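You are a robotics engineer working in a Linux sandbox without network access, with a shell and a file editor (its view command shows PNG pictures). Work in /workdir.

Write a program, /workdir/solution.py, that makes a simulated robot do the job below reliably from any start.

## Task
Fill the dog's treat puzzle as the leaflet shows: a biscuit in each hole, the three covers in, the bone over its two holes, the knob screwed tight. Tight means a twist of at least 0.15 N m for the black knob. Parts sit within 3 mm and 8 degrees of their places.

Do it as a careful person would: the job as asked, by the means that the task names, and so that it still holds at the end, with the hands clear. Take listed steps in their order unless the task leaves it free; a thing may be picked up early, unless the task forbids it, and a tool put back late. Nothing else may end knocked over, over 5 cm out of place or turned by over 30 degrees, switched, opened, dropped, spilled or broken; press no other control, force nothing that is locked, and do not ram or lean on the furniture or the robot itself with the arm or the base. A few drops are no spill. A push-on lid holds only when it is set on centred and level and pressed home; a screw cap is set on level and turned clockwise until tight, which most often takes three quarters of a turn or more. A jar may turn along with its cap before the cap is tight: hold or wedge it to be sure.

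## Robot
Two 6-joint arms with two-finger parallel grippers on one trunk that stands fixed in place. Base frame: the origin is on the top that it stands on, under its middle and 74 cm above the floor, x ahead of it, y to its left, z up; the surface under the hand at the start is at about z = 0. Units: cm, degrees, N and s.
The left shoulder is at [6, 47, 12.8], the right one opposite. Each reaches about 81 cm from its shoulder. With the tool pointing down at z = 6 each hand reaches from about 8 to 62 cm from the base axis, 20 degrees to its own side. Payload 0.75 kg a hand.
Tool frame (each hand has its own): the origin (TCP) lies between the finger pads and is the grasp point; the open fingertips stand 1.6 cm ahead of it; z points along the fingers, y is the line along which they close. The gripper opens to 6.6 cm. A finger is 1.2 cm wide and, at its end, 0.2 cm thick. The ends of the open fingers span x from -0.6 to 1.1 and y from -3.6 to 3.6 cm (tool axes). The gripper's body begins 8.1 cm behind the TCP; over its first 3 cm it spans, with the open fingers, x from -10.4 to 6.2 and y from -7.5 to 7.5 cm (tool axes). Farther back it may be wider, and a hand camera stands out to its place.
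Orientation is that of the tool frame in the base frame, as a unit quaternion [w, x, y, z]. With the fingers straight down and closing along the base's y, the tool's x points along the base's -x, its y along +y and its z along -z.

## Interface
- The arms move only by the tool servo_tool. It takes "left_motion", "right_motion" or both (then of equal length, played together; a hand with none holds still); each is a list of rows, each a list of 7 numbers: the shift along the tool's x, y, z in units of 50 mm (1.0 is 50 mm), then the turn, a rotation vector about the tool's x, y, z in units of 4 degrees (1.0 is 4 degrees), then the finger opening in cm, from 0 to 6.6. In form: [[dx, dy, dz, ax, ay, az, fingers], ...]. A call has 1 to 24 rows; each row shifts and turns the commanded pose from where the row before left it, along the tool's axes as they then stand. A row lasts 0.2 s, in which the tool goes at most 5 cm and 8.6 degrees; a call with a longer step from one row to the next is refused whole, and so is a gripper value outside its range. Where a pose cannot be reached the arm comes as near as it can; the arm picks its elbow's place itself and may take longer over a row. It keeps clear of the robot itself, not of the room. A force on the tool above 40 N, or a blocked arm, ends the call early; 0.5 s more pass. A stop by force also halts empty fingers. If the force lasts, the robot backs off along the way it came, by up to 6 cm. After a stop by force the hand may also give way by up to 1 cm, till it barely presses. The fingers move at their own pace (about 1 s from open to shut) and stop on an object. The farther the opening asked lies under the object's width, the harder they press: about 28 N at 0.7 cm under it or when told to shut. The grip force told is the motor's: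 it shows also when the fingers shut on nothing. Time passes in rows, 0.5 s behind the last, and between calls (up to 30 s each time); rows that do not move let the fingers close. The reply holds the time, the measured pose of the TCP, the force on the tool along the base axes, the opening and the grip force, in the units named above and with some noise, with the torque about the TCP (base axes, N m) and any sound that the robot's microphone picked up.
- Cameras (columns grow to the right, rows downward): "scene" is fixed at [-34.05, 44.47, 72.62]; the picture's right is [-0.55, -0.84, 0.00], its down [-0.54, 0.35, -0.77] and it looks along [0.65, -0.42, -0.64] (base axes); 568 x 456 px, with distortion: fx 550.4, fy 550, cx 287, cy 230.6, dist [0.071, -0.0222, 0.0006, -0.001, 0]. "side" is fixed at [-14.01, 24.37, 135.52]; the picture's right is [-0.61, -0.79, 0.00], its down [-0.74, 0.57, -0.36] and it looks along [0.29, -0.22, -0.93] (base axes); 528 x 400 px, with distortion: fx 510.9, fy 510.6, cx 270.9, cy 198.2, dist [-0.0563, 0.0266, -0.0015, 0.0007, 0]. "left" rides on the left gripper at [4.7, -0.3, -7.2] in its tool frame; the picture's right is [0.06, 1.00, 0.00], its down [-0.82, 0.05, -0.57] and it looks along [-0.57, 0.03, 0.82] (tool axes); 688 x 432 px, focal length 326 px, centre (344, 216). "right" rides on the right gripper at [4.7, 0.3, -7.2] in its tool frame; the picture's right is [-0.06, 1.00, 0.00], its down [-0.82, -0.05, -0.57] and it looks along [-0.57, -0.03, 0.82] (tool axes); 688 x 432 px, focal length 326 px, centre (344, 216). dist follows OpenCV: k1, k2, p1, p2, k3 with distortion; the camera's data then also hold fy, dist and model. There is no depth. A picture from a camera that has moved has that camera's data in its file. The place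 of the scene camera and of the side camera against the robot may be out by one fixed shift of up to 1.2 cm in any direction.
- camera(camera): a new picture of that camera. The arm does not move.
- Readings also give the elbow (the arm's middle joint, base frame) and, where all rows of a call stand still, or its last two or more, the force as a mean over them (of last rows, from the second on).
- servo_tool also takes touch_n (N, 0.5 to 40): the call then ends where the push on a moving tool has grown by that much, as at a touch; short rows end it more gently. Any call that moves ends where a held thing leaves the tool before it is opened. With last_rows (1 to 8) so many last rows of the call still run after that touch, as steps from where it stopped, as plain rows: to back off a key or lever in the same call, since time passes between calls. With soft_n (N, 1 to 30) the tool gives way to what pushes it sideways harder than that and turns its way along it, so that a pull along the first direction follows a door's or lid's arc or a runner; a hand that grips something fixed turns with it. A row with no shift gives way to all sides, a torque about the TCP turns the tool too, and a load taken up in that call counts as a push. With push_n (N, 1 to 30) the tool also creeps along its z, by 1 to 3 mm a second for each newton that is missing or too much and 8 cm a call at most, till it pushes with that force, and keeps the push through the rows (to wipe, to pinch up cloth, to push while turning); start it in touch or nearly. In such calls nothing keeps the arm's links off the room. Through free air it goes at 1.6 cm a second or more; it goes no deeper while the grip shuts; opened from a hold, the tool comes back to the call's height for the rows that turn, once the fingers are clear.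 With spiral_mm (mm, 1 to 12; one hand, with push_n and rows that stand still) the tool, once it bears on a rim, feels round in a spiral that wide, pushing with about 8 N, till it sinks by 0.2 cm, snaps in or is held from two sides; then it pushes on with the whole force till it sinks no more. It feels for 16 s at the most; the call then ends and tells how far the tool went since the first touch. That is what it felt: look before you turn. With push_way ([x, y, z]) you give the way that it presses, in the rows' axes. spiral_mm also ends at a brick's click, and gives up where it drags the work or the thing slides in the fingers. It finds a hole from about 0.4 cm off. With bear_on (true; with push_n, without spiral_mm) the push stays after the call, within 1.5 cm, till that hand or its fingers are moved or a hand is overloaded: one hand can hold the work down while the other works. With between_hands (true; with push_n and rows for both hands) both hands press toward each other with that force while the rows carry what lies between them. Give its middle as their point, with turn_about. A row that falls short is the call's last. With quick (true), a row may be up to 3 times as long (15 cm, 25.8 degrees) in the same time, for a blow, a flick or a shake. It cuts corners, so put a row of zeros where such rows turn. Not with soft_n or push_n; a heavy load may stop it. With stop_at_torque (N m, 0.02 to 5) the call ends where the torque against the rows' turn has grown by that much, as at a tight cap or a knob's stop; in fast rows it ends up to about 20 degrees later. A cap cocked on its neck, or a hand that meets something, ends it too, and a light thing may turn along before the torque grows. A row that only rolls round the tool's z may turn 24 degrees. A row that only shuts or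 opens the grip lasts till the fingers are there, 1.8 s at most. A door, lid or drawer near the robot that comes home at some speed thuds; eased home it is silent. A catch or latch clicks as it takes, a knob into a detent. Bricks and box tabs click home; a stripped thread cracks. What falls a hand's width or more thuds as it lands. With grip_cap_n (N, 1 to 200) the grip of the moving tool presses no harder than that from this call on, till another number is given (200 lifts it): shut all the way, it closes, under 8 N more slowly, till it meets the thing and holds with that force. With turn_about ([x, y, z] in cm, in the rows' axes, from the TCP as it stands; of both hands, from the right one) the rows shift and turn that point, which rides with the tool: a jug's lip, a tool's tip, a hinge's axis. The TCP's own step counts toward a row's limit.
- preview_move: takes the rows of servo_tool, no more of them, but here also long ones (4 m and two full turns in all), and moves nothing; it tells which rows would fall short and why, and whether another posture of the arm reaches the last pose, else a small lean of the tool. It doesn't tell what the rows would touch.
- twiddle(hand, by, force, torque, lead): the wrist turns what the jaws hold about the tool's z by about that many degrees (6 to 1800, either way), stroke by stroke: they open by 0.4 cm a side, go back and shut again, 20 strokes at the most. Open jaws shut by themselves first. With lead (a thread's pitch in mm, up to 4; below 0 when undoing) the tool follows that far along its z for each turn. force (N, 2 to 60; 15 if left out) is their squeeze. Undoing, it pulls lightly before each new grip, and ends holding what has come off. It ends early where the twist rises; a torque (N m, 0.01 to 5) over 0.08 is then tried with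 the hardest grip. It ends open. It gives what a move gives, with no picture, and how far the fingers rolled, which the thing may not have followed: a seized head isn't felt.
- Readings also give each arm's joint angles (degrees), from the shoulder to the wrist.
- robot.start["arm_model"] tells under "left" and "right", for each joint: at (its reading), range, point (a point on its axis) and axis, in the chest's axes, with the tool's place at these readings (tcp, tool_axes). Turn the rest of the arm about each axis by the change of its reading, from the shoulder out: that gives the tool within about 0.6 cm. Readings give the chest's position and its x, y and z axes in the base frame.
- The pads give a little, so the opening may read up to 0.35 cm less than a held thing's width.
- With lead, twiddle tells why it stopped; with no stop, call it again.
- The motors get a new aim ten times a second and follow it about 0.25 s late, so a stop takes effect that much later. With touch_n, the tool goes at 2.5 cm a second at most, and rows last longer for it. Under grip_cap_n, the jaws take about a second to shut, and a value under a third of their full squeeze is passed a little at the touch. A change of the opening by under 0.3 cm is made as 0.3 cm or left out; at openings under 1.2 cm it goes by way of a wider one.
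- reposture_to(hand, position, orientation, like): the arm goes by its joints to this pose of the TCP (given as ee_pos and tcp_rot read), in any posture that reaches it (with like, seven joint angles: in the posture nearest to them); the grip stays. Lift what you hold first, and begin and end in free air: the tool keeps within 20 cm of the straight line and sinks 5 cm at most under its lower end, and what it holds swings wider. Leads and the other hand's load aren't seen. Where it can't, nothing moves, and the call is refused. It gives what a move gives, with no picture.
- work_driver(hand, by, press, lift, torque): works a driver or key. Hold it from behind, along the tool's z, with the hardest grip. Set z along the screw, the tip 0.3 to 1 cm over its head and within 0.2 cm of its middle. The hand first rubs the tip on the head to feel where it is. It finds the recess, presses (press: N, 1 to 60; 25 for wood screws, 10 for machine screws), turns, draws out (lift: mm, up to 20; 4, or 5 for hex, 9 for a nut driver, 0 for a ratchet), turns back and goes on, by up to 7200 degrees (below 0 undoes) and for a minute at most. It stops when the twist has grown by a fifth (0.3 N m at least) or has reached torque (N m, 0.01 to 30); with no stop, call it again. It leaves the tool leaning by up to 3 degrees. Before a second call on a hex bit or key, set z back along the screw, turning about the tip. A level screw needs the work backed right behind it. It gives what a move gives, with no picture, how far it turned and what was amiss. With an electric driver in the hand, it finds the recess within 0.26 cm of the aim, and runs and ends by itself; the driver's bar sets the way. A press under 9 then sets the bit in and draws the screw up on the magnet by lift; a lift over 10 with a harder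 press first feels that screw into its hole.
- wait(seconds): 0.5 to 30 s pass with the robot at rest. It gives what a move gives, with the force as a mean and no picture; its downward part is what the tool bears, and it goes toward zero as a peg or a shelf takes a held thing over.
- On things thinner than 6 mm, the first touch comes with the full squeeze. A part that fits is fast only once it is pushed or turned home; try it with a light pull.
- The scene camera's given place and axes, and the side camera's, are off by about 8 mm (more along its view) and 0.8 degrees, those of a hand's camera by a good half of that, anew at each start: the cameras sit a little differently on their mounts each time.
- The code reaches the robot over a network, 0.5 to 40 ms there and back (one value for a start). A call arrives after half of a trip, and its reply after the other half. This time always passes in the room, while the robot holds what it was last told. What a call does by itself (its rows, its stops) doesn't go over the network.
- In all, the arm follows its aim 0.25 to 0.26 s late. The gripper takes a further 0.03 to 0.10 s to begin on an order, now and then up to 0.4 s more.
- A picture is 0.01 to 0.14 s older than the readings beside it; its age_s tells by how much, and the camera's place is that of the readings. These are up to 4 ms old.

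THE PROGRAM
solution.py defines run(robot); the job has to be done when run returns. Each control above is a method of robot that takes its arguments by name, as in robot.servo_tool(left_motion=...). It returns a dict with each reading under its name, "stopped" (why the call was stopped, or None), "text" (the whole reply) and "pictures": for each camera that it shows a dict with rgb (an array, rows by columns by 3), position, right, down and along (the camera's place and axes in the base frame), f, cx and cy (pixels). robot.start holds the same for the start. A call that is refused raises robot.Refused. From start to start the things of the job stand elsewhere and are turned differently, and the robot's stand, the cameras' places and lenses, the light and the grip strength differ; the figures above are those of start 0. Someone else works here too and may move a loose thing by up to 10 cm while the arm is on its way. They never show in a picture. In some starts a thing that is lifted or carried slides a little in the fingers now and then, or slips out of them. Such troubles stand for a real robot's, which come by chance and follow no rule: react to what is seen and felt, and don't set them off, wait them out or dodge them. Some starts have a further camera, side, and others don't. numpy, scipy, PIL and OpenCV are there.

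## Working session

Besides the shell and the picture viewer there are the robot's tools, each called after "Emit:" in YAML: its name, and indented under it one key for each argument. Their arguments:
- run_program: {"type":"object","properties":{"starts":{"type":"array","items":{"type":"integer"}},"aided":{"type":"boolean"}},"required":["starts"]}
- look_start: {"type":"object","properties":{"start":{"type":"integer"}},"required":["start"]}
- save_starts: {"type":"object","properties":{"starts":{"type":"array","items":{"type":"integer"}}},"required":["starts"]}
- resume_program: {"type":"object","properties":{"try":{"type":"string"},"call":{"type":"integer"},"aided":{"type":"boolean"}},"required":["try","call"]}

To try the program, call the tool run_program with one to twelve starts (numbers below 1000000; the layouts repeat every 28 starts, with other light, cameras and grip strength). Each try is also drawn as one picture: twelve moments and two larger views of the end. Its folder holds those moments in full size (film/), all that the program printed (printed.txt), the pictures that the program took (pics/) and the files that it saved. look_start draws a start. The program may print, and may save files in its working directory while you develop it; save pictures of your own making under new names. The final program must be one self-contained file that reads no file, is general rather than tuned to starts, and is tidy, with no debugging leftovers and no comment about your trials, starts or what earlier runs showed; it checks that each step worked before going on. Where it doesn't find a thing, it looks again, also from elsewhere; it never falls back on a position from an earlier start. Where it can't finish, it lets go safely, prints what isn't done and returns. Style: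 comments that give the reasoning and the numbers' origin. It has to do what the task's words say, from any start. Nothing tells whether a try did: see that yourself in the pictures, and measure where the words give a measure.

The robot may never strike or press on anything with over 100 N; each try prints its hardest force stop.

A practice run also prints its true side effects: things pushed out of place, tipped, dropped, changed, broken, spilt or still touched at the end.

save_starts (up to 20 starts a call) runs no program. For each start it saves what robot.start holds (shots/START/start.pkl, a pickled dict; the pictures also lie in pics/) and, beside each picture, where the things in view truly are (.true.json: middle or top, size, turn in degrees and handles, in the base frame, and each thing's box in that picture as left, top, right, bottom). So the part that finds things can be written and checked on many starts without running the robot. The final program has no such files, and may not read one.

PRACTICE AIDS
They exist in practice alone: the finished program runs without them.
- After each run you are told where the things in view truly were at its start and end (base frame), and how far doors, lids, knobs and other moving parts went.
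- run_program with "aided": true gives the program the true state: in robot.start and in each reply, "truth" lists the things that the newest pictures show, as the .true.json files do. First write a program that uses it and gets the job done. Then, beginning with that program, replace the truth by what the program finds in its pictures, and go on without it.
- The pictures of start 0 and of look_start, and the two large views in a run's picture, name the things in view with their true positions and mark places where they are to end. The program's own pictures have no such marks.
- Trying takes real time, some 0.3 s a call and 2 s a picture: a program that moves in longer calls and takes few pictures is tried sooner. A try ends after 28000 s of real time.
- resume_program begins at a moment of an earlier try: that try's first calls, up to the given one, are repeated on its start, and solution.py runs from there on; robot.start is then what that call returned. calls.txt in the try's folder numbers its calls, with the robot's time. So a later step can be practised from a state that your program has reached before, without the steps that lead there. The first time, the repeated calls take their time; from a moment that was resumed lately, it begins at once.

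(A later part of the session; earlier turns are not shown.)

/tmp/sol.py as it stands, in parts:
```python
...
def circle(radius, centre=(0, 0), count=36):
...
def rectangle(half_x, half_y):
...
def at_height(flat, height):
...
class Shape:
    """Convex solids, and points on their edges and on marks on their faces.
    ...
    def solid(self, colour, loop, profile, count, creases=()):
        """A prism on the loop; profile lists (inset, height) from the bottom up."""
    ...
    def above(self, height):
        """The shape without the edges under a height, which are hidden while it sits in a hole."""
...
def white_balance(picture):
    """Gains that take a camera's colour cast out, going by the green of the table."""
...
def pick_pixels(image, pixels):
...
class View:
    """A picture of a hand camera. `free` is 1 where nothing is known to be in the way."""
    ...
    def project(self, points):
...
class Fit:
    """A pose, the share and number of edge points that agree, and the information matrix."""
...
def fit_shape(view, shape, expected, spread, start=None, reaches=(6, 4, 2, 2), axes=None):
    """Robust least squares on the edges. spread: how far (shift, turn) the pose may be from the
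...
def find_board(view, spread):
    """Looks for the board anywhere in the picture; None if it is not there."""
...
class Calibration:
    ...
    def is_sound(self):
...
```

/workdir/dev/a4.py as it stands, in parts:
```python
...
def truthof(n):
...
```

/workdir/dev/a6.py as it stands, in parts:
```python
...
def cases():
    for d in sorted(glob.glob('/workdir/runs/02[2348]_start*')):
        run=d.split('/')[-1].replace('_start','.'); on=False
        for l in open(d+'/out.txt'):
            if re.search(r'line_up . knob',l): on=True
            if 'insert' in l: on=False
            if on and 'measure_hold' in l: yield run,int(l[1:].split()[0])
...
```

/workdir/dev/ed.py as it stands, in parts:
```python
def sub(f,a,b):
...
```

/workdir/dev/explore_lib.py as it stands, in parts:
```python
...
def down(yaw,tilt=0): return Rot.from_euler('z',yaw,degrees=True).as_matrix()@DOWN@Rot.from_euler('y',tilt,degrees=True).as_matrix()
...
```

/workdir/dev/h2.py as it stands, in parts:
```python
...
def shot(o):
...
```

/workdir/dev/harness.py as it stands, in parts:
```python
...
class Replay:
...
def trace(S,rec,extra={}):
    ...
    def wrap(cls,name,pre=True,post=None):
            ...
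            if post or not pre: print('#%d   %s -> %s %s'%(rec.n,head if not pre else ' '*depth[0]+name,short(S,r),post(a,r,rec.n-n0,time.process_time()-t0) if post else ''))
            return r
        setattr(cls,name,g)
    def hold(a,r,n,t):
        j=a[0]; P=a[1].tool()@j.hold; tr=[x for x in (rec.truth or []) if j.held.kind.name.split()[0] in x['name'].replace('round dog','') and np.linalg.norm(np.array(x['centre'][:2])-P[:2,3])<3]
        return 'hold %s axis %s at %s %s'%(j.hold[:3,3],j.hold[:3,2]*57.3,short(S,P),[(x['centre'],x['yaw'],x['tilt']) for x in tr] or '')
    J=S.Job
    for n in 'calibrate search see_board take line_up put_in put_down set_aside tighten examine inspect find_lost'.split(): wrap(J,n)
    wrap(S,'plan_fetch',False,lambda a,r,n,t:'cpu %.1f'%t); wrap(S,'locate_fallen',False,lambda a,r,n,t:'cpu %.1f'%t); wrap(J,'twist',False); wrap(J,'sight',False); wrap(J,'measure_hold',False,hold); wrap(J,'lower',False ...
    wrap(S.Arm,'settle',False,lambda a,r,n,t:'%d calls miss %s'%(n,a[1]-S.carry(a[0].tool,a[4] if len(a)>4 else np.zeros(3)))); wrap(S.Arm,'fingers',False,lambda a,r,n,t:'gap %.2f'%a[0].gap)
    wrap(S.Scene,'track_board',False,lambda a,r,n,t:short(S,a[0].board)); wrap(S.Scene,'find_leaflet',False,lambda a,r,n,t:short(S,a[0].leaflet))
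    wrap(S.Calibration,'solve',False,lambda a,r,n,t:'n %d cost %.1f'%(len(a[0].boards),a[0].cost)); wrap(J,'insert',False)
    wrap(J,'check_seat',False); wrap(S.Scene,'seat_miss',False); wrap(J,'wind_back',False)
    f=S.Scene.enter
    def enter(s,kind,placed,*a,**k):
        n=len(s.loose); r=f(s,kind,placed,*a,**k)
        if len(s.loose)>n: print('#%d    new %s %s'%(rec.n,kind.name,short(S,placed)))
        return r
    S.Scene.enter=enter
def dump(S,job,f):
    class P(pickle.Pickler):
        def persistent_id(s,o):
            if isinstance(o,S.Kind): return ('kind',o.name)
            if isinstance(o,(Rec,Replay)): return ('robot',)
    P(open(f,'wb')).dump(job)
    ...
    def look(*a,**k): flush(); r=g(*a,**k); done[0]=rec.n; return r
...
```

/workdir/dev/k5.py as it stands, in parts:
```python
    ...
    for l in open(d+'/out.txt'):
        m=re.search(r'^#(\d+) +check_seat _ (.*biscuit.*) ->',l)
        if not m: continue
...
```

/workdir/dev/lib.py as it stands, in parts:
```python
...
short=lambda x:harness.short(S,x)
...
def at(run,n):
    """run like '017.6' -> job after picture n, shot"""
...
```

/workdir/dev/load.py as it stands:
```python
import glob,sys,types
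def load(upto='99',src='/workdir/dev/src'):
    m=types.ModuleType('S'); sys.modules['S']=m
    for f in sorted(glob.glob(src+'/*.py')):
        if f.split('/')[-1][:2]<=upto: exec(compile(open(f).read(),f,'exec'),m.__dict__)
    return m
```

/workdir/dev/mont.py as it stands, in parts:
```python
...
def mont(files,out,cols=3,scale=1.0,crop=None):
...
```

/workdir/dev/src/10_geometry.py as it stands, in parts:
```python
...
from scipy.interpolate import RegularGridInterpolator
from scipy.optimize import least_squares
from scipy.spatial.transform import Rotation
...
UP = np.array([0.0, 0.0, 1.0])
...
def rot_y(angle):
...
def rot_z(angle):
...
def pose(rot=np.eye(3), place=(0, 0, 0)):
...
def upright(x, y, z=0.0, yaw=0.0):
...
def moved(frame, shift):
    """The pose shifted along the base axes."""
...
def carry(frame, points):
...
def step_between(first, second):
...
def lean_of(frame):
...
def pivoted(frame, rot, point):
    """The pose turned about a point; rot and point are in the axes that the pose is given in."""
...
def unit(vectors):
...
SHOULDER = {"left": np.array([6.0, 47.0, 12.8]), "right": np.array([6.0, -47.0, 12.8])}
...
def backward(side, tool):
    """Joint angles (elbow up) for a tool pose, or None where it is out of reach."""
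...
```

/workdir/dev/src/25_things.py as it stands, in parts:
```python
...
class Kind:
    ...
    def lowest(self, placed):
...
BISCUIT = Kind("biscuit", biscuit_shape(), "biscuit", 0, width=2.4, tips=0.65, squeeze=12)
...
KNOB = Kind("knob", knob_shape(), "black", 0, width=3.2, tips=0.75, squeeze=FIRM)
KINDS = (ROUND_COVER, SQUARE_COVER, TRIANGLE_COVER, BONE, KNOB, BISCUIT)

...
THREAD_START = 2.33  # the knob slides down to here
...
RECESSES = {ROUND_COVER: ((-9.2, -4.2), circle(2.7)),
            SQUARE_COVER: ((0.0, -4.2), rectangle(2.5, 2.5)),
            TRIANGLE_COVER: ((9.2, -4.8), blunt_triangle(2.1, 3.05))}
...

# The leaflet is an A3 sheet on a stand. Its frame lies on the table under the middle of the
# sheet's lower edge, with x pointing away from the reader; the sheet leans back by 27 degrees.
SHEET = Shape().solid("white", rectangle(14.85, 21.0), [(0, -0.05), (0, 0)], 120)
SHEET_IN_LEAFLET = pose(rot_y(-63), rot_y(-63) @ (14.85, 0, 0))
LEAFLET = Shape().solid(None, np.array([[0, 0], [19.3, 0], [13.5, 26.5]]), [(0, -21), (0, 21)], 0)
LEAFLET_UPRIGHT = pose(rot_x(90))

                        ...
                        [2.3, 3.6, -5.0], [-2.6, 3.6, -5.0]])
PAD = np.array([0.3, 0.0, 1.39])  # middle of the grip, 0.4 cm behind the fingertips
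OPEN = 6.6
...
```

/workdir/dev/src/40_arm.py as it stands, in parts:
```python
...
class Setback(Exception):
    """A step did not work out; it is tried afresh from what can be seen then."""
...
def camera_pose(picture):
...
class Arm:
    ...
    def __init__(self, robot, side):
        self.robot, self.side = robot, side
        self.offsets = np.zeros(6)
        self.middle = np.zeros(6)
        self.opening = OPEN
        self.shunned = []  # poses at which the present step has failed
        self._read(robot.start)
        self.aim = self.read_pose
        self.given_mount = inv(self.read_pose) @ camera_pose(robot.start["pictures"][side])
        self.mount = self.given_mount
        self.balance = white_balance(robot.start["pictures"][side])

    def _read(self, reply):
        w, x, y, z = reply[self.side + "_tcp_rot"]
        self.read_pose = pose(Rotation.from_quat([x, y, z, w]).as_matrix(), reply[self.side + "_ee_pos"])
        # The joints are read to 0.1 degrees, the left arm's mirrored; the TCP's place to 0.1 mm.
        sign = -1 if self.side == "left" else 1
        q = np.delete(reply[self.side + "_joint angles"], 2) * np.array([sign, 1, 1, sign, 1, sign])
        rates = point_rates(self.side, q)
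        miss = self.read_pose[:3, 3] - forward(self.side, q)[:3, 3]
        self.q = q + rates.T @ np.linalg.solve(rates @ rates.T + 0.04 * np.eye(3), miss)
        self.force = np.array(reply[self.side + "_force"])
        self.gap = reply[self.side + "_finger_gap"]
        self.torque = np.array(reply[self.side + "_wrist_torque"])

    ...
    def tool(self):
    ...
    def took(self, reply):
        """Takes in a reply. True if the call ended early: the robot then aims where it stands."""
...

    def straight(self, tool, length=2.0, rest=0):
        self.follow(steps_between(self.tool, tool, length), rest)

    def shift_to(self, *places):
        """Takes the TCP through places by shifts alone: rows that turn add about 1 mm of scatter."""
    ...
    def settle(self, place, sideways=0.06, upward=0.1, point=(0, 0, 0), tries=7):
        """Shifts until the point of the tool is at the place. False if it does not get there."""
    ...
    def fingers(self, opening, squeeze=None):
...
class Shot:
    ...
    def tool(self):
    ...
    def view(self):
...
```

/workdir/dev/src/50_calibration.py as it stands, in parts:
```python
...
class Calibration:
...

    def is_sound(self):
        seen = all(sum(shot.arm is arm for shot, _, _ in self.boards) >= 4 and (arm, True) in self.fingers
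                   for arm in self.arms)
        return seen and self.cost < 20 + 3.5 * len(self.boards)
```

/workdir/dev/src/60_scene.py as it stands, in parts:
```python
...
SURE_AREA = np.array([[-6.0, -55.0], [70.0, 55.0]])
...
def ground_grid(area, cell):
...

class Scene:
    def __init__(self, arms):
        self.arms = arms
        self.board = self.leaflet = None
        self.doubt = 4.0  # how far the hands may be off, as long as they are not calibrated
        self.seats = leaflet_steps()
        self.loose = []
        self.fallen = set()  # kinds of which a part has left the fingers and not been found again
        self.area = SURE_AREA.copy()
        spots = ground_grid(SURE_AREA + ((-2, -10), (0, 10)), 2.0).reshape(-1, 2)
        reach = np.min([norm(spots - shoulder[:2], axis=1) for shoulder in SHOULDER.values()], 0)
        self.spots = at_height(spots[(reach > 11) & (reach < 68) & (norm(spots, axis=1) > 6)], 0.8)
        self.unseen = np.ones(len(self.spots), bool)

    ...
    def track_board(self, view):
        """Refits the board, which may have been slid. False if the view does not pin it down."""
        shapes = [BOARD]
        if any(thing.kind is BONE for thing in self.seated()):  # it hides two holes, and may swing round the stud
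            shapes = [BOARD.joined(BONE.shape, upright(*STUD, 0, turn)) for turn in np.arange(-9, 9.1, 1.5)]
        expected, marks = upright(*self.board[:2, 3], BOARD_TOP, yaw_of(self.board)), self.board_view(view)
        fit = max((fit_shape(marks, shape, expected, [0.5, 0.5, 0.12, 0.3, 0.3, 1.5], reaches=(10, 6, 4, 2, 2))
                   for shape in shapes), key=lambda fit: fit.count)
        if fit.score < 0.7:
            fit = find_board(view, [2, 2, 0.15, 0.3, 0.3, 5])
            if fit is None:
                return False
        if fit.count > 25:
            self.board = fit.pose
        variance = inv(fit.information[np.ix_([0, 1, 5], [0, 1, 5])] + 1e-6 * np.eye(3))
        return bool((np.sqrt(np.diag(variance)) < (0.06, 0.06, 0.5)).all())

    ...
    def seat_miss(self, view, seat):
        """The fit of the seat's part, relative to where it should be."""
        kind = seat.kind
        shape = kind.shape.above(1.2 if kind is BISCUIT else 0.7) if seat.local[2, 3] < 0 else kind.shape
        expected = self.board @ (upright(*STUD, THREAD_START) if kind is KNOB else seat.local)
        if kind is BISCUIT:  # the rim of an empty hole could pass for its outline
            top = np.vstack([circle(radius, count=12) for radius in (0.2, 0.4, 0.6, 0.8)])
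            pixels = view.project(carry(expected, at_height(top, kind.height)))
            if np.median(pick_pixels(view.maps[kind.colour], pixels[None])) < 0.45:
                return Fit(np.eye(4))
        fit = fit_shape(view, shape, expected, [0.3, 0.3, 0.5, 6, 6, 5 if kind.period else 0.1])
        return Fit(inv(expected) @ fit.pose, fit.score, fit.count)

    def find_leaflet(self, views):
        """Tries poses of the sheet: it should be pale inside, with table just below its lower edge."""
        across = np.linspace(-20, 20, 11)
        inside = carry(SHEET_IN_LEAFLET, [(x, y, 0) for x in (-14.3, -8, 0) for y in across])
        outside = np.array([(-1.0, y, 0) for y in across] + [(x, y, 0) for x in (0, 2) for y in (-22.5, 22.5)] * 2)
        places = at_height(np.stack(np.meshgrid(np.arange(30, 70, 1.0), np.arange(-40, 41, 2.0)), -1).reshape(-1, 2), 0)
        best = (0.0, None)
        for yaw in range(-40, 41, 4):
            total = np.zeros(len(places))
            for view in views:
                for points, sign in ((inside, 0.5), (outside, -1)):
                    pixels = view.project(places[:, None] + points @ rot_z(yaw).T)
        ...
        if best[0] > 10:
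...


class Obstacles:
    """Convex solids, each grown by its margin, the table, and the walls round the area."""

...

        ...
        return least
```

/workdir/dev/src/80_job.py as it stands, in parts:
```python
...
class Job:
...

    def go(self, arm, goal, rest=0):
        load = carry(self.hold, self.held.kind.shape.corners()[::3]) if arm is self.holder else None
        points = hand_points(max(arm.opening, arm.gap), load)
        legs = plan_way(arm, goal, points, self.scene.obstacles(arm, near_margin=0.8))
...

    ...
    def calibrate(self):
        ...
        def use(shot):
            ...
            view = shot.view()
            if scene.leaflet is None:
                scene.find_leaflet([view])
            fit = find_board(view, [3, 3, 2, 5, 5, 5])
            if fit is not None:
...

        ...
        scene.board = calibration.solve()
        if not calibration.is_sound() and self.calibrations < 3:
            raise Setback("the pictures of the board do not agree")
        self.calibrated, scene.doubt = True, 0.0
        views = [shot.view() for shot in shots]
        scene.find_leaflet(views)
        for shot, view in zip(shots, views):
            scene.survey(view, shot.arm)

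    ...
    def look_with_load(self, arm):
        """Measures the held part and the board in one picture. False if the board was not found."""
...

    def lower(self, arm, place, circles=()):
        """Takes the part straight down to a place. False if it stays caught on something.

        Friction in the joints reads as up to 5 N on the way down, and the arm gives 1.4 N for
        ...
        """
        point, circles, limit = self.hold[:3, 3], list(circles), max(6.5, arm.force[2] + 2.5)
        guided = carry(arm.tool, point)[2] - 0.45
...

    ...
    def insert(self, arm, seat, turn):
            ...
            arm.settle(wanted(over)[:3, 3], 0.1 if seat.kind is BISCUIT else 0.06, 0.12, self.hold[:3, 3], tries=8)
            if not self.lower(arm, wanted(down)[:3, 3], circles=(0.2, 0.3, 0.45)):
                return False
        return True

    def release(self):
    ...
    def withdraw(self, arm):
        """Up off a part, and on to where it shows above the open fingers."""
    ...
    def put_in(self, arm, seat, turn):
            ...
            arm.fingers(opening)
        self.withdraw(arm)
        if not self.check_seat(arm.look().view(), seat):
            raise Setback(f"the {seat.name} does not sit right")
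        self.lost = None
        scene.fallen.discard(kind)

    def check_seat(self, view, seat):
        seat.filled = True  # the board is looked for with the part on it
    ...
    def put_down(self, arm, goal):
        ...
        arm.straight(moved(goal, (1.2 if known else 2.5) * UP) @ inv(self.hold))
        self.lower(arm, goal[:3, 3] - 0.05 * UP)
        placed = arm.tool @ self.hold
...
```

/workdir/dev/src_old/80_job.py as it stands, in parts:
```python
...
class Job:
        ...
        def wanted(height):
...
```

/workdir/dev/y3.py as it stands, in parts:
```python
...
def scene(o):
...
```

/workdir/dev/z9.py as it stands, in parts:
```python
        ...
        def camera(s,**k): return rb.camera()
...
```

```bash
cd /workdir/dev; python - <<'E'
from mont import mont
d='/workdir/runs/027_start103/pics/'
mont([d+f+'.png' for f in ('181_left','186_left','192_left','197_right','199_right','201_right')],'/workdir/view/m1.png',3,1.2,(150,20,540,300))
E
```

```text
(no output)
```

View /workdir/view/m1.png

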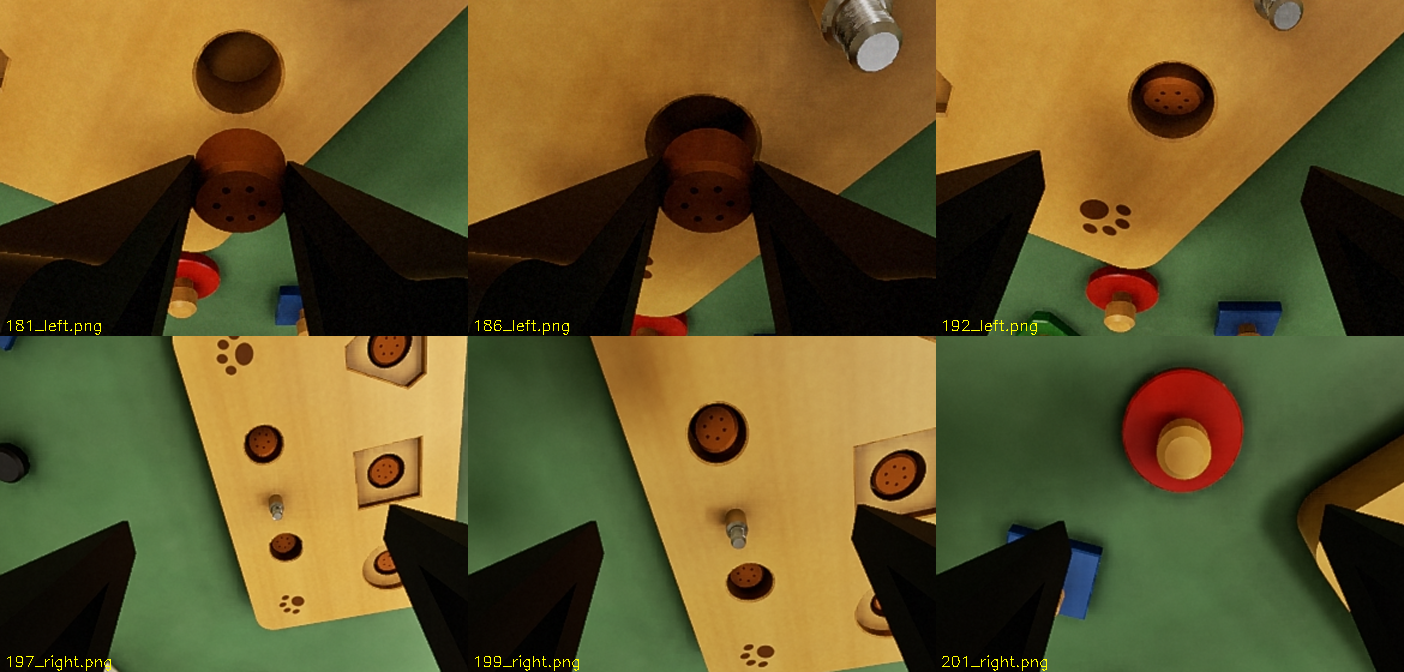

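```bash
cd /workdir/dev; cat > b1.py <<'E'
import lib,glob,re,numpy as np,pickle,json
from lib import *
out=[]
for d in sorted(glob.glob('/workdir/runs/02[2348]_start*')):
    run=d.split('/')[-1].replace('_start','.')
    for l in open(d+'/out.txt'):
        m=re.match(r'#(\d+) +check_seat _ (.*biscuit.*) ->',l)
        if m:
            n=int(m[1]); job,sh=at(run,n); k=[s.name for s in job.scene.seats].index(m[2]); v=sh.view()
            out.append((run,n,cv2.imencode('.png',sh.picture['rgb'])[1],{a:b for a,b in sh.picture.items() if a!='rgb'},v.camera,sh.arm.balance,np.packbits(v.free>0),job.scene.board,k))
for f in ('192_left','197_right','199_right'):
    f='/workdir/runs/027_start103/pics/'+f; p=json.load(open(f+'.json')); rgb=cv2.imread(f+'.png')[...,::-1].copy()
    p0=dict(rgb=cv2.imread(f[:f.rindex('/')]+'/000_'+f.split('_')[-1]+'.png')[...,::-1].copy()); bal=S.white_balance(p0)
    v=S.View(dict(p,rgb=rgb),S.camera_pose(p),bal); v.free=(cv2.erode((v.maps['black']<.5).astype(np.uint8),np.ones((3,3)))|(np.mgrid[:432,:688][0]<135)).astype(np.float32)
    b=S.find_board(v,[3,3,2,5,5,5])
    if b is None:
        b=max((S.fit_shape(v,S.BOARD,S.upright(19.4+dx,-4.5+dy,3.5+dz,-106),[3,3,2,5,5,5],reaches=(20,14,10,6,4,2,2)) for dx in(-1,0,1) for dy in(-1,0,1) for dz in(-1,0,1)),key=lambda f:f.count)
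    print(f,short(b)); out.append(('lean',int(f.split('/')[-1][:3]),cv2.imencode('.png',rgb)[1],p,v.camera,bal,np.packbits(v.free>0),b.pose,4))
pickle.dump(out,open('holeviews.pkl','wb')); print(len(out))
E
OMP_NUM_THREADS=1 python b1.py; cat > b2.py <<'E'
import pickle,numpy as np,sys,cv2,harness
from load import load
S=load(); np.set_printoptions(precision=2,suppress=True,linewidth=200); short=lambda x:harness.short(S,x)
def data():
  for run,n,png,p,cam,bal,free,board,k in pickle.load(open('holeviews.pkl','rb')):
    v=S.View(dict(p,rgb=cv2.imdecode(png,1)),cam,bal); v.free=np.unpackbits(free).reshape(432,688).astype(np.float32); sc=S.Scene([]); sc.board=board; yield run,n,v,sc,sc.seats[k]
def lean_fit(v,sc,seat):
    e=sc.board@seat.local; sh=S.BISCUIT.shape.above(1.2); fits=[]
    for lean,way in [(0,0)]+[(l,w) for l in (18,36) for w in range(0,360,60)]:
        R=S.rot_z(way)@S.rot_y(lean)@S.rot_z(-way); P=S.pivoted(np.eye(4),R,.75*S.UP); P=S.moved(P,-S.BISCUIT.lowest(P)*S.UP)
        f=S.fit_shape(v,sh,e@P,[.3,.3,.12,8,8,.1]); fits.append(S.Fit(np.linalg.inv(e)@f.pose,f.score,f.count))
    return fits
if __name__=='__main__':
  R=[]
  for run,n,v,sc,seat in data():
    old=sc.seat_miss(v,seat); F=lean_fit(v,sc,seat); b=max(F,key=lambda f:f.count*f.score*(1-.005*S.lean_of(f.pose)))
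    R.append(S.lean_of(b.pose))
    if S.lean_of(b.pose)>6 or run=='lean' or old.score<.6: print(run,n,'old',short(old),'flat',short(F[0]),'best',short(b))
  print(np.percentile(R,[10,50,90]))
E
OMP_NUM_THREADS=1 python b2.py
```

```text
/workdir/runs/027_start103/pics/192_left fit[20.48 -3.32 3.55|-106.0 3.3] s0.98 n129
/workdir/runs/027_start103/pics/197_right fit[16.97 -2.65 4.27|-103.6 4.1] s0.95 n260
/workdir/runs/027_start103/pics/199_right fit[17.89 -2.96 4.15|-104.7 4.3] s0.95 n166
78
024.11 175 old fit[0.06 -0.05 -0.22|-0.0 3.4] s0.55 n31 flat fit[-0.05 -0.13 -0.06|-0.0 4.3] s0.55 n31 best fit[-0.05 -0.13 -0.06|-0.0 4.3] s0.55 n31
024.14 182 old fit[0.18 -0.10 -0.22|-0.0 3.4] s0.55 n30 flat fit[0.05 -0.20 -0.06|-0.0 6.7] s0.51 n27 best fit[-0.04 -0.06 0.19|0.7 14.5] s0.54 n27
024.16 94 old fit[-0.14 -0.06 -0.05|0.0 3.4] s0.92 n59 flat fit[-0.16 -0.08 -0.01|0.0 3.9] s0.89 n57 best fit[-0.16 -0.24 0.22|-0.8 8.8] s0.97 n62
024.16 122 old fit[-0.02 0.04 0.09|-0.0 2.8] s0.70 n45 flat fit[-0.05 0.03 0.02|-0.0 3.7] s0.72 n46 best fit[-0.11 -0.25 0.35|0.3 14.7] s0.78 n50
024.19 140 old fit[0.03 -0.01 -0.12|0.0 3.0] s0.89 n57 flat fit[-0.02 -0.04 -0.02|-0.0 4.1] s0.89 n57 best fit[0.02 -0.26 0.25|-0.7 10.5] s0.91 n58
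024.20 94 old fit[-0.17 0.07 -0.12|0.0 4.4] s0.88 n56 flat fit[-0.21 0.05 -0.02|0.0 5.2] s0.88 n56 best fit[-0.06 -0.20 0.25|-0.3 14.0] s0.91 n58
024.22 110 old fit[0.04 -0.09 -0.02|-0.0 4.5] s0.94 n60 flat fit[0.07 -0.11 -0.00|-0.0 5.5] s0.94 n60 best fit[0.22 -0.18 0.29|-0.6 10.3] s0.97 n62
024.22 142 old fit[0.13 0.15 -0.60|-0.0 7.5] s0.75 n48 flat fit[0.29 -0.12 -0.07|-0.0 9.5] s0.68 n41 best fit[0.29 -0.12 -0.07|-0.0 9.5] s0.68 n41
024.27 138 old fit[-0.03 0.03 -0.09|-0.0 4.1] s0.91 n58 flat fit[-0.06 0.05 -0.02|0.0 5.1] s0.91 n58 best fit[-0.25 0.10 0.28|-0.3 10.6] s0.92 n59
024.27 162 old fit[-0.01 0.00 -0.08|-0.0 3.7] s0.86 n55 flat fit[-0.05 0.03 -0.02|0.0 4.9] s0.86 n55 best fit[-0.24 0.07 0.29|-0.4 9.8] s0.88 n56
024.4 209 old fit[-0.06 -0.12 -0.11|-0.0 0.7] s0.51 n29 flat fit[-0.11 -0.06 -0.03|-0.0 1.3] s0.51 n29 best fit[-0.11 -0.06 -0.03|-0.0 1.3] s0.51 n29
028.93 176 old fit[0.04 -0.14 -0.37|0.0 3.9] s0.67 n43 flat fit[0.13 -0.32 -0.06|0.0 8.2] s0.58 n36 best fit[0.13 -0.32 -0.06|0.0 8.2] s0.58 n36
lean 192 old fit[-0.02 -0.01 -0.11|0.0 1.0] s0.55 n35 flat fit[-0.08 -0.02 -0.03|-0.0 6.9] s0.59 n34 best fit[-0.44 -0.16 0.34|0.9 23.2] s0.67 n35
lean 197 old fit[0.00 0.02 0.24|0.0 2.8] s0.73 n47 flat fit[-0.07 0.02 0.02|0.0 3.4] s0.73 n47 best fit[0.19 0.02 0.33|0.3 6.2] s0.77 n49
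lean 199 old fit[0.05 0.02 0.40|0.0 4.7] s0.72 n46 flat fit[-0.07 -0.00 0.03|0.0 5.9] s0.66 n42 best fit[-0.14 -0.32 0.37|-0.5 18.6] s0.80 n51
[2.38 4.02 9.93]
```

```bash
cd /workdir/dev; cat > b3.py <<'E'
from b2 import *
from mont import mont
ims=[]
for (run,n,v,sc,seat),raw in zip(data(),pickle.load(open('holeviews.pkl','rb'))):
    if (run,n) in [('024.11',175),('024.14',182),('024.16',122),('024.19',140),('024.20',94),('024.22',142),('024.4',209),('028.93',176),('024.27',138)] or run=='lean':
        e=sc.board@seat.local; g=np.stack(np.meshgrid(np.linspace(-1.8,1.8,300),np.linspace(1.8,-1.8,300)),-1).reshape(-1,2)
        px=v.project(S.carry(e,S.at_height(g,1.5))).reshape(300,300,2).astype(np.float32)
        im=cv2.remap(cv2.imdecode(raw[2],1),px[...,0],px[...,1],cv2.INTER_CUBIC); im=(255*(im/255.)**.6).astype(np.uint8)[...,::-1].copy()
        ims.append((im,'%s %d'%(run,n)))
mont(ims,'/workdir/view/m1.png',4,1)
E
OMP_NUM_THREADS=1 python b3.py
```

```text
(no output)
```

View /workdir/view/m1.png

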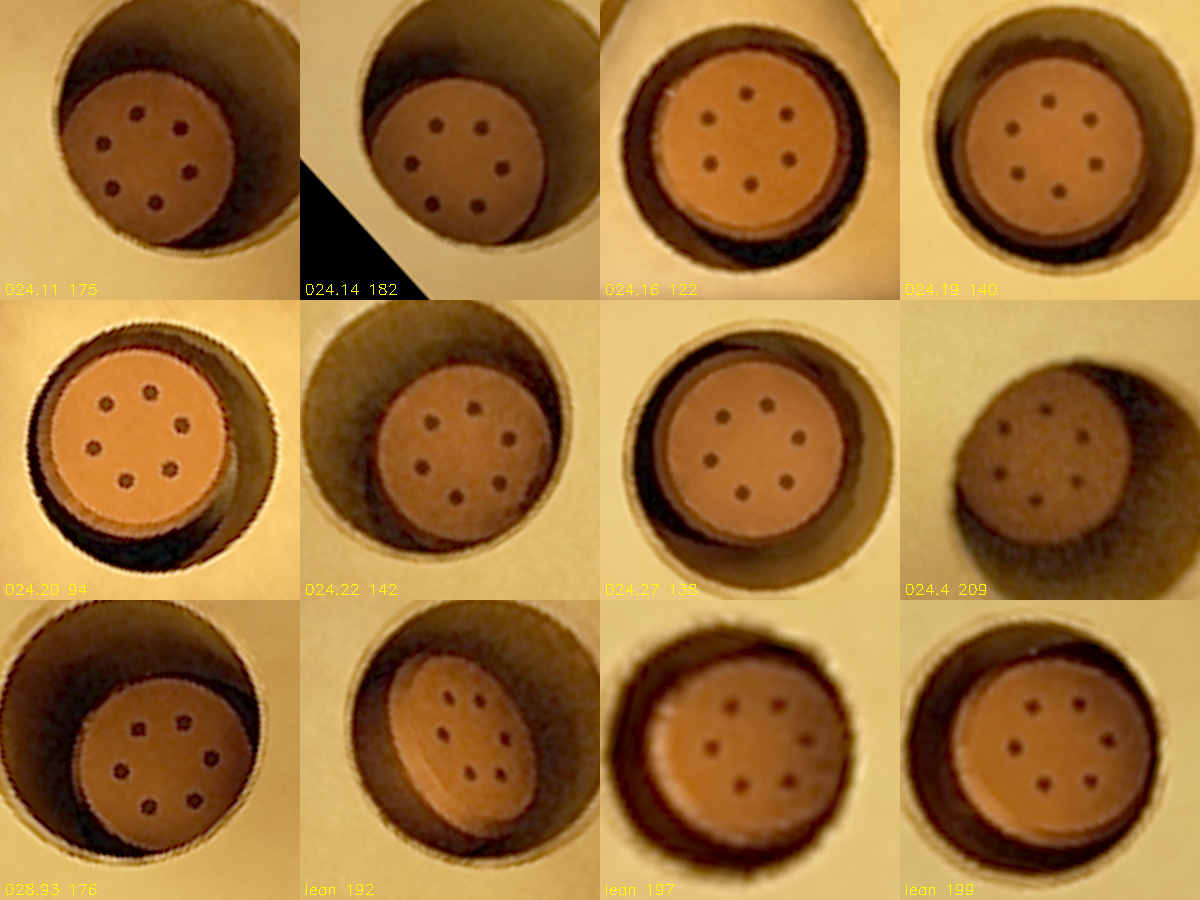

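```bash
cd /workdir/dev; cat ed.py; cat > b4.py <<'E'
from b2 import *
from numpy.linalg import inv,norm
def pose_by_dots(view, expected):
    grid = S.ground_grid(np.array([[-1.3, -1.3], [1.3, 1.3]]), 0.02)
    pixels = view.project(S.carry(expected, S.at_height(grid.reshape(-1, 2), S.BISCUIT.height))).reshape(grid.shape)
    dark = cv2.GaussianBlur(S.pick_pixels(view.maps["dark"], pixels), (0, 0), 2)
    ring = cv2.circle(np.zeros((21, 21), np.uint8), (10, 10), 10, 1)
    contrast = dark - cv2.dilate(dark, ring)
    peaks = (dark == cv2.dilate(dark, np.ones((11, 11)))) & (contrast > 0.05)
    if peaks.sum() < 6: return None,contrast[peaks]
    dots = pixels[peaks][np.argsort(-contrast[peaks])[:6]]
    dots = dots[np.argsort(-np.arctan2(*(dots - dots.mean(0)).T[::-1]))]
    lens = np.array([[view.focal, 0, view.centre[0]], [0, view.focal, view.centre[1]], [0, 0, 1]])
    _, turns, shifts, errors = cv2.solvePnPGeneric(S.at_height(S.circle(0.55, count=6), 0), dots, lens, None, flags=cv2.SOLVEPNP_IPPE)
    poses = [view.camera @ S.pose(cv2.Rodrigues(turn)[0], shift.ravel()) for turn, shift in zip(turns, shifts)]
    return min(poses,key=S.lean_of),(errors.ravel(),np.sort(contrast[peaks])[::-1][[0,5]],peaks.sum())
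if __name__=='__main__':
  R=[]
  for run,n,v,sc,seat in data():
    e=sc.board@seat.local; P,x=pose_by_dots(v,e)
    if P is None: print(run,n,'none',x); continue
    M=inv(e)@P; R.append([S.lean_of(M),M[2,3],x[0].min(),*x[1]])
    if S.lean_of(M)>4.5 or run=='lean' or x[0].min()>.3: print(run,n,short(M),x,'view %.0f'%np.degrees(np.arccos(S.unit(v.camera[:3,3]-P[:3,3])[2])))
  print(np.percentile(R,[0,10,50,90],axis=0))
E
OMP_NUM_THREADS=1 python b4.py; grep -A8 "inspect" ../runs/028_start103/out.txt | cut -c1-140 | head -30
```

```text
def sub(f,a,b):
    f='/workdir/dev/src/'+[x for x in __import__('os').listdir('/workdir/dev/src') if x.startswith(str(f))][0]
    s=open(f).read(); assert s.count(a)==1,(f,a,s.count(a)); open(f,'w').write(s.replace(a,b))
024.18 93 [0.10 0.02 1.29|-43.2 5.6] (array([0.11, 0.12]), array([0.65, 0.62], dtype=float32), np.int64(14)) view 15
024.19 140 [0.03 0.02 1.58|-23.3 5.2] (array([0.06, 0.11]), array([0.53, 0.47], dtype=float32), np.int64(7)) view 16
024.20 72 [0.01 -0.04 1.40|-36.7 5.8] (array([0.09, 0.12]), array([0.72, 0.68], dtype=float32), np.int64(10)) view 15
024.24 178 [-0.01 -0.00 1.55|126.6 5.0] (array([0.09, 0.1 ]), array([0.57, 0.48], dtype=float32), np.int64(10)) view 10
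024.27 90 [-0.08 0.05 1.47|-65.6 4.7] (array([0.06, 0.1 ]), array([0.63, 0.6 ], dtype=float32), np.int64(11)) view 15
028.103 137 [0.06 0.09 1.36|-22.6 5.6] (array([0.06, 0.07]), array([0.58, 0.49], dtype=float32), np.int64(9)) view 16
028.93 141 [0.06 -0.07 1.69|-7.7 5.2] (array([0.01, 0.08]), array([0.41, 0.34], dtype=float32), np.int64(6)) view 15
lean 192 [0.16 0.07 1.80|-51.4 27.7] (array([0.09, 0.19]), array([0.49, 0.12], dtype=float32), np.int64(8)) view 27
lean 197 [0.42 0.04 2.42|122.8 18.5] (array([0.05, 0.07]), array([0.2 , 0.07], dtype=float32), np.int64(7)) view 18
lean 199 [0.27 0.05 1.93|124.4 17.5] (array([0.06, 0.07]), array([0.43, 0.17], dtype=float32), np.int64(9)) view 16
[[0.23 1.29 0.   0.2  0.07]
 [0.71 1.35 0.06 0.48 0.4 ]
 [1.74 1.47 0.09 0.61 0.54]
 [5.07 1.62 0.14 0.67 0.62]]
#489 t806 inspect 
#492    track_board _ -> True [19.69 -4.93 3.54|-106.3 0.2]
#492    seat_miss _ round cover -> fit[0.33 0.09 0.62|-0.0 0.7] s0.86 n93 
#492    seat_miss _ square cover -> fit[0.26 0.14 1.10|-0.1 1.4] s0.87 n97 
#492    seat_miss _ triangle cover -> fit[0.00 0.00 0.00|-0.0 0.0] s0.00 n0 
#492    seat_miss _ bone -> fit[0.02 0.04 -0.07|0.3 1.4] s0.81 n123 
#494    track_board _ -> True [19.72 -4.96 3.55|-106.3 0.2]
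#494    seat_miss _ square cover -> fit[0.17 0.35 1.06|-0.2 1.2] s0.82 n93 
#494    seat_miss _ triangle cover -> fit[-0.08 0.11 0.37|3.1 0.3] s0.73 n80 
--
#500 t826 inspect 
#502    track_board _ -> True [19.72 -4.94 3.55|-106.4 0.2]
#502    seat_miss _ round cover -> fit[0.34 0.10 0.67|-0.0 0.7] s0.89 n96 
#502    seat_miss _ square cover -> fit[0.23 0.12 1.03|0.1 1.5] s0.88 n99 
#502    seat_miss _ triangle cover -> fit[0.00 0.00 0.00|0.0 0.0] s0.00 n0 
#502    seat_miss _ bone -> fit[-0.00 0.04 -0.11|0.3 1.1] s0.76 n114 
#504    track_board _ -> True [19.71 -4.93 3.57|-106.3 0.2]
#504    seat_miss _ square cover -> fit[0.14 0.21 0.78|-0.4 1.3] s0.83 n94 
#504    seat_miss _ triangle cover -> fit[-0.02 0.07 0.37|1.9 1.3] s0.69 n76 
```

```bash
cd /workdir/dev; cp -r src src_v1; cat > e1.py <<'E'
from ed import sub
# --- leaflet
sub(25,'''# The leaflet is an A3 sheet on a stand. Its frame lies on the table under the middle of the
# sheet's lower edge, with x pointing away from the reader; the sheet leans back by 27 degrees.
SHEET = Shape().solid("white", rectangle(14.85, 21.0), [(0, -0.05), (0, 0)], 120)
SHEET_IN_LEAFLET = pose(rot_y(-63), rot_y(-63) @ (14.85, 0, 0))
LEAFLET = Shape().solid(None, np.array([[0, 0], [19.3, 0], [13.5, 26.5]]), [(0, -21), (0, 21)], 0)
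''','''# The leaflet is an A3 sheet on a stand. Its frame lies on the table under the middle of the
# sheet's lower edge, with x pointing away from the reader.
SHEET_WIDTH, SHEET_BACK, SHEET_TOP = 42, 13.5, 26.5
LEAFLET = Shape().solid(None, np.array([[0, 0], [19.3, 0], [SHEET_BACK, SHEET_TOP]]),
                        [(0, -SHEET_WIDTH / 2), (0, SHEET_WIDTH / 2)], 0)
''')
s=open('src/60_scene.py').read(); a=s.index('    def find_leaflet'); b=s.index('class Obstacles')
open('src/60_scene.py','w').write(s[:a]+'''    def see_leaflet(self, view):
        """Adds a view's votes for where the leaflet stands. Each square cm of table that the sheet
        would hide counts for that pose if it looks pale, and twice against it if it looks green."""
        yaws, xs, ys = np.arange(-39, 40, 3), np.arange(30, 70), np.arange(-70, 70)  # in the leaflet's axes
        ground = at_height(ground_grid(SURE_AREA, 1.0).reshape(-1, 2), 0)
        weights = pick_pixels((view.maps["white"] - 2 * view.maps["table"]) * view.free, view.project(ground)[None])[0]
        telling = (abs(weights) > 0.2) & (ground[:, 0] > xs[0] - 6)
        votes = np.zeros((len(yaws), len(xs), len(ys)))
        for number, yaw in enumerate(yaws):
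            feet, rays = ground[telling] @ rot_z(yaw), (view.camera[:3, 3] - ground[telling]) @ rot_z(yaw)
            share = (xs[:, None] - feet[:, 0]) / (rays[:, 0] - rays[:, 2] * SHEET_BACK / SHEET_TOP)
            columns = np.round(feet[:, 1] + share * rays[:, 1] - ys[0])
            row, ray = np.nonzero((share > 0) & (share < 1) & (share * rays[:, 2] < SHEET_TOP)
                                  & (columns >= 0) & (columns < len(ys)))
            np.add.at(votes[number], (row, columns[row, ray].astype(int)), weights[telling][ray])
        self.leaflet_votes = self.leaflet_votes + convolve1d(votes, np.ones(SHEET_WIDTH + 1), mode="constant")
        if self.leaflet_votes.max() > 200:  # a plain view of it gives 300 to 700
            number, row, column = np.unravel_index(np.argmax(self.leaflet_votes), votes.shape)
            self.leaflet = upright(0, 0, 0, yaws[number]) @ upright(xs[row], ys[column])


'''+s[b:])
sub(60,'''        self.board = self.leaflet = None
''','''        self.board = self.leaflet = None
        self.leaflet_votes = 0
''')
sub('00','from scipy.optimize','from scipy.ndimage import convolve1d\nfrom scipy.optimize')
sub(80,'''            if scene.leaflet is None:
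                scene.find_leaflet([view])
''','''            scene.see_leaflet(view)
''')
sub(80,'''        if not calibration.is_sound() and self.calibrations < 3:
            raise Setback("the pictures of the board do not agree")
        self.calibrated, scene.doubt = True, 0.0
        views = [shot.view() for shot in shots]
        scene.find_leaflet(views)
''','''        if not calibration.is_complete():
            raise Setback("an arm has not seen enough of the board and of its fingers")
        if not calibration.agrees() and self.calibrations < 3:
            raise Setback("the pictures of the board do not agree")
        self.calibrated, scene.doubt, scene.leaflet_votes = True, 0.0, 0
        views = [shot.view() for shot in shots]
        for view in views:
            scene.see_leaflet(view)
''')
sub(50,'''    def is_sound(self):
        seen = all(sum(shot.arm is arm for shot, _, _ in self.boards) >= 4 and (arm, True) in self.fingers
                   for arm in self.arms)
        return seen and self.cost < 20 + 3.5 * len(self.boards)''','''    def is_complete(self):
        return all(sum(shot.arm is arm for shot, _, _ in self.boards) >= 4 and (arm, True) in self.fingers
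                   for arm in self.arms)

    def agrees(self):
        return self.cost < 20 + 3.5 * len(self.boards)''')
# --- elbow
sub(40,'''        self.offsets = np.zeros(6)
''','''        self.signs = np.array([-1, 1, 1, -1, 1, -1]) if side == "left" else np.ones(6)  # of the joints' readings
        self.offsets = np.zeros(6)
''')
sub(40,'''        # The joints are read to 0.1 degrees, the left arm's mirrored; the TCP's place to 0.1 mm.
        sign = -1 if self.side == "left" else 1
        q = np.delete(reply[self.side + "_joint angles"], 2) * np.array([sign, 1, 1, sign, 1, sign])
''','''        # The joints are read to 0.1 degrees, the TCP's place to 0.1 mm. The third reading is always 0.
        q = np.delete(reply[self.side + "_joint angles"], 2) * self.signs
''')
sub(40,'''    def straight(self, tool''','''    def bend_elbow(self):
        """Rows can bend an elbow that is about straight the wrong way, so it is bent by a move of the joints."""
        if self.q[2] > 18:
            return
        goal = moved(self.read_pose, 5 * unit((SHOULDER[self.side] - self.read_pose[:3, 3]) * (1, 1, 0)))
        x, y, z, w = Rotation.from_matrix(goal[:3, :3]).as_quat().tolist()
        like = np.insert(backward(self.side, goal) * self.signs, 2, 0)
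        try:
            reply = self.robot.reposture_to(hand=self.side, position=goal[:3, 3].tolist(),
                                            orientation=[w, x, y, z], like=like.tolist())
        except self.robot.Refused as refusal:
            raise Setback(f"the {self.side} elbow cannot be bent: {refusal}") from None
        self.aim = goal
        self.took(reply)

    def straight(self, tool''')
sub(80,'''    def go(self, arm, goal, rest=0):
''','''    def go(self, arm, goal, rest=0):
        arm.bend_elbow()
''')
# --- board fit
sub(60,'''        fit = max((fit_shape(marks, shape, expected, [0.5, 0.5, 0.12, 0.3, 0.3, 1.5], reaches=(10, 6, 4, 2, 2))
                   for shape in shapes), key=lambda fit: fit.count)
        if fit.score < 0.7:
''','''        spread = [0.5, 0.5, 0.12, 0.3, 0.3, 1.5]
        fit, shape = max(((fit_shape(marks, shape, expected, spread, reaches=(10, 6, 4, 2, 2)), shape) for shape in shapes),
                         key=lambda pair: pair[0].count)
        # With few marks in view the fit can catch on a neighbouring edge, so it is begun again from all round.
        starts = [expected] + [moved(fit.pose, shift) for shift in at_height(circle(0.17, count=6), 0)]
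        fit = max([fit] + [fit_shape(marks, shape, expected, spread, start, (4, 3, 2, 2)) for start in starts],
                  key=lambda fit: fit.count)
        if fit.score < 0.7:
''')
sub(60,'''        fit = fit_shape(view, shape, expected, [0.3, 0.3, 0.5, 6, 6, 5 if kind.period else 0.1])
''','''        depth = 0.15 if kind in RECESSES else 0.5  # a recess's edge could pass for that of a nearer cover
        fit = fit_shape(view, shape, expected, [0.3, 0.3, depth, 6, 6, 5 if kind.period else 0.1])
''')
# --- biscuit lean
sub(60,'''class Scene:
''','''def biscuit_top(view, expected):
    """The pose of the top of a biscuit in its hole, from the six dots on it; None if they do not show."""
    grid = ground_grid(np.array([[-1.3, -1.3], [1.3, 1.3]]), 0.02)
    pixels = view.project(carry(expected, at_height(grid.reshape(-1, 2), BISCUIT.height))).reshape(grid.shape)
    dark = cv2.GaussianBlur(pick_pixels(view.maps["dark"], pixels), (0, 0), 2)
    # A dot is darker than all of a ring of 0.2 cm round it.
    contrast = dark - cv2.dilate(dark, cv2.circle(np.zeros((21, 21), np.uint8), (10, 10), 10, 1))
    peaks = (dark == cv2.dilate(dark, np.ones((11, 11)))) & (contrast > 0.05)
    if peaks.sum() < len(BISCUIT_DOTS):
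        return None
    dots = pixels[peaks][np.argsort(-contrast[peaks])[:len(BISCUIT_DOTS)]]
    dots = dots[np.argsort(np.arctan2(*(dots - dots.mean(0)).T))]
    lens = np.array([[view.focal, 0, view.centre[0]], [0, view.focal, view.centre[1]], [0, 0, 1]])
    _, turns, shifts, misses = cv2.solvePnPGeneric(BISCUIT_DOTS, dots, lens, None, flags=cv2.SOLVEPNP_IPPE)
    poses = [view.camera @ pose(cv2.Rodrigues(turn)[0], shift.ravel())
             for turn, shift, miss in zip(turns, shifts, misses) if miss < 0.5]
    return min(poses, key=lean_of, default=None)  # a flat pattern fits in two poses


class Scene:
''')
sub(25,'''KINDS = (''','''BISCUIT_DOTS = at_height(circle(0.55, count=6), 0)
KINDS = (''')
sub(25,'''PAD = np.array''','''FINGERTIP = np.array([0.3, 0.0, 1.79])
PAD = np.array''')
sub(80,'''    def lower(self, arm, place, circles=()):
        """Takes the part straight down to a place. False if it stays caught on something.
''','''    def lower(self, arm, point, place, circles=()):
        """Takes a point of the tool or its load straight down to a place. False if it stays caught on something.
''')
sub(80,'''        point, circles, limit = self.hold[:3, 3], list(circles), max''','''        circles, limit = list(circles), max''')
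sub(80,'''            if not self.lower(arm, wanted(down)[:3, 3], circles=(0.2, 0.3, 0.45)):
                return False
        return True
''','''            if not self.lower(arm, self.hold[:3, 3], wanted(down)[:3, 3], circles=(0.2, 0.3, 0.45)):
                return False
        if seat.kind is KNOB:  # caught on the stud it can pivot in the fingers, which feels like going on
            self.look_with_load(arm)
            miss = inv(wanted(THREAD_START)) @ arm.tool @ self.hold
            return norm(miss[:2, 3]) < 0.3 and miss[2, 3] < 0.35 and lean_of(miss) < 6
        return True
''')
sub(80,'''        self.lower(arm, goal[:3, 3] - 0.05 * UP)''','''        self.lower(arm, self.hold[:3, 3], goal[:3, 3] - 0.05 * UP)''')
sub(80,'''        self.withdraw(arm)
        if not self.check_seat(arm.look().view(), seat):
''','''        self.withdraw(arm)
        view = arm.look().view()
        if not self.check_seat(self.flatten(arm, view, seat) if kind is BISCUIT else view, seat):
''')
sub(80,'''    def check_seat(self''','''    def flatten(self, arm, view, seat):
        """A dropped biscuit can stay leaning on the wall of its hole; the shut fingertips then press its
        high side down. Returns the last view of it. The dots tell the lean to within 6 degrees."""
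        for _ in range(3):
            self.scene.track_board(view)
            flat = self.scene.board @ seat.local
            top = biscuit_top(view, flat)
            if top is None or lean_of(top) < 9:
                break
            # 0.55 cm off the middle still leaves the fingers clear of the wall.
            place = carry(flat, BISCUIT.height * UP) - 0.55 * unit(top[:3, 2] * (1, 1, 0))
            arm.fingers(0, BISCUIT.squeeze)
            arm.settle(place + 2.0 * UP, 0.2, 0.3, FINGERTIP, tries=2)
            arm.settle(place + 1.1 * UP, 0.08, 0.15, FINGERTIP)
            self.lower(arm, FINGERTIP, place)
            arm.shift_to(arm.tool[:3, 3] + 1.5 * UP)
            self.withdraw(arm)
            view = arm.look().view()
        return view

    def check_seat(self''')
E
python e1.py; python - <<'E'
s=open('/workdir/dev/harness.py').read()
s=s.replace("wrap(J,'lower',False,lambda a,r,n,t:'%d calls miss %s F %s'%(n,a[2]-S.carry(a[1].tool,a[0].hold[:3,3]),a[1].force))","wrap(J,'lower',False,lambda a,r,n,t:'%d calls miss %s F %s'%(n,a[3]-S.carry(a[1].tool,a[2]),a[1].force)); wrap(S,'biscuit_top',False)")
s=s.replace("wrap(S.Scene,'find_leaflet',False,lambda a,r,n,t:short(S,a[0].leaflet))","wrap(S.Scene,'see_leaflet',False,lambda a,r,n,t:short(S,a[0].leaflet)+' %.0f'%a[0].leaflet_votes.max())")
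s=s.replace("def dump(S,job,f):\n","def dump(S,job,f):\n    if hasattr(job.scene.leaflet_votes,'max') and job.calibrated: job.scene.leaflet_votes=0\n")
open('/workdir/dev/harness.py','w').write(s)
E
cat > b5.py <<'E'
from b2 import *
R=[]
for run,n,v,sc,seat in data():
    P=S.biscuit_top(v,sc.board@seat.local); R.append(-1 if P is None else S.lean_of(np.linalg.inv(sc.board)@P))
print(np.sort(R)[[0,1,-5,-4,-3,-2,-1]])
import a4,glob,json,time
for n in (97,66,60):
    d=glob.glob('/workdir/runs/02[67]_start%d'%n)[0]; sc=S.Scene([])
    for f in [f for f in sorted(glob.glob(d+'/pics/*.png')) if '000_' not in f][:3]:
        p=json.load(open(f[:-4]+'.json')); p['rgb']=cv2.imread(f)[...,::-1].copy(); v=S.View(p,S.camera_pose(p),S.white_balance(p)); t=time.time(); sc.see_leaflet(v); print(n,S.step_between(a4.truthof(n),sc.leaflet)[[0,1,5]],sc.leaflet_votes.max(),time.time()-t)
E
OMP_NUM_THREADS=1 python b5.py; cat loader_exp.py; head -30 exp.py
```

```text
import sys
sys.path.insert(0,'/workdir/dev')
from exp import run
import sys,pickle,time,numpy as np
from load import load
def run(robot):
    sys.stdout=open('out.txt','w',buffering=1)
    S=load(); arm=S.Arm(robot,'left'); other=S.Arm(robot,'right'); sh=S.SHOULDER['left']*(1,1,0)
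    other.follow(S.steps_between(other.tool,S.hand_pose((38,-44,18),0)),2)
    arm.opening=4.0
    arm.follow(S.steps_between(arm.tool,S.hand_pose(sh+S.rot_z(-20)@(30,0,12),-20)),4)
    R=[]; t=time.time()
    def rows(tools,gap):
        last=arm.aim; out=[]
        for T in tools: out.append([*map(float,S.step_between(last,T)/(5,5,5,4,4,4)),gap]); last=T
        return out
    b=-20
    for gap in (4.0,6.6):
     for z in (1.5,2.2,3,3.7,4.5,5.5,6.5,8,9.5,11) if gap<5 else (3,6.5):
      for tilt in (-32,-16,0,16,32):
        for yaw in (-90,-60,-30,0,30,60,90,120,155) if gap<5 else (0,90):
            rs=list(range(25,4,-1))
            tools=[S.hand_pose(sh+S.rot_z(b)@(29,0,z+3),b+yaw/2,tilt/2)]+[S.hand_pose(sh+S.rot_z(b)@(r,0,z),b+yaw,tilt) for r in rs]
            try: o=robot.preview_move(left_motion=rows(tools,gap))
            except robot.Refused as e: print('refused',e); continue
            R.append((gap,z,tilt,yaw,[None]+rs,o['text']))
    pickle.dump(R,open('prev.pkl','wb')); print(len(R),time.time()-t)Traceback (most recent call last):
  File "/workdir/dev/e1.py", line 41, in <module>
    sub('00','from scipy.optimize','from scipy.ndimage import convolve1d\nfrom scipy.optimize')
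    ~~~^^^^^^^^^^^^^^^^^^^^^^^^^^^^^^^^^^^^^^^^^^^^^^^^^^^^^^^^^^^^^^^^^^^^^^^^^^^^^^^^^^^^^^^^
  File "/workdir/dev/ed.py", line 3, in sub
    s=open(f).read(); assert s.count(a)==1,(f,a,s.count(a)); open(f,'w').write(s.replace(a,b))
                             ^^^^^^^^^^^^^
AssertionError: ('/workdir/dev/src/00_header.py', 'from scipy.optimize', 0)
Traceback (most recent call last):
  File "/workdir/dev/b5.py", line 4, in <module>
    P=S.biscuit_top(v,sc.board@seat.local); R.append(-1 if P is None else S.lean_of(np.linalg.inv(sc.board)@P))
      ^^^^^^^^^^^^^
AttributeError: module 'S' has no attribute 'biscuit_top'. Did you mean: 'biscuit_shape'?
```

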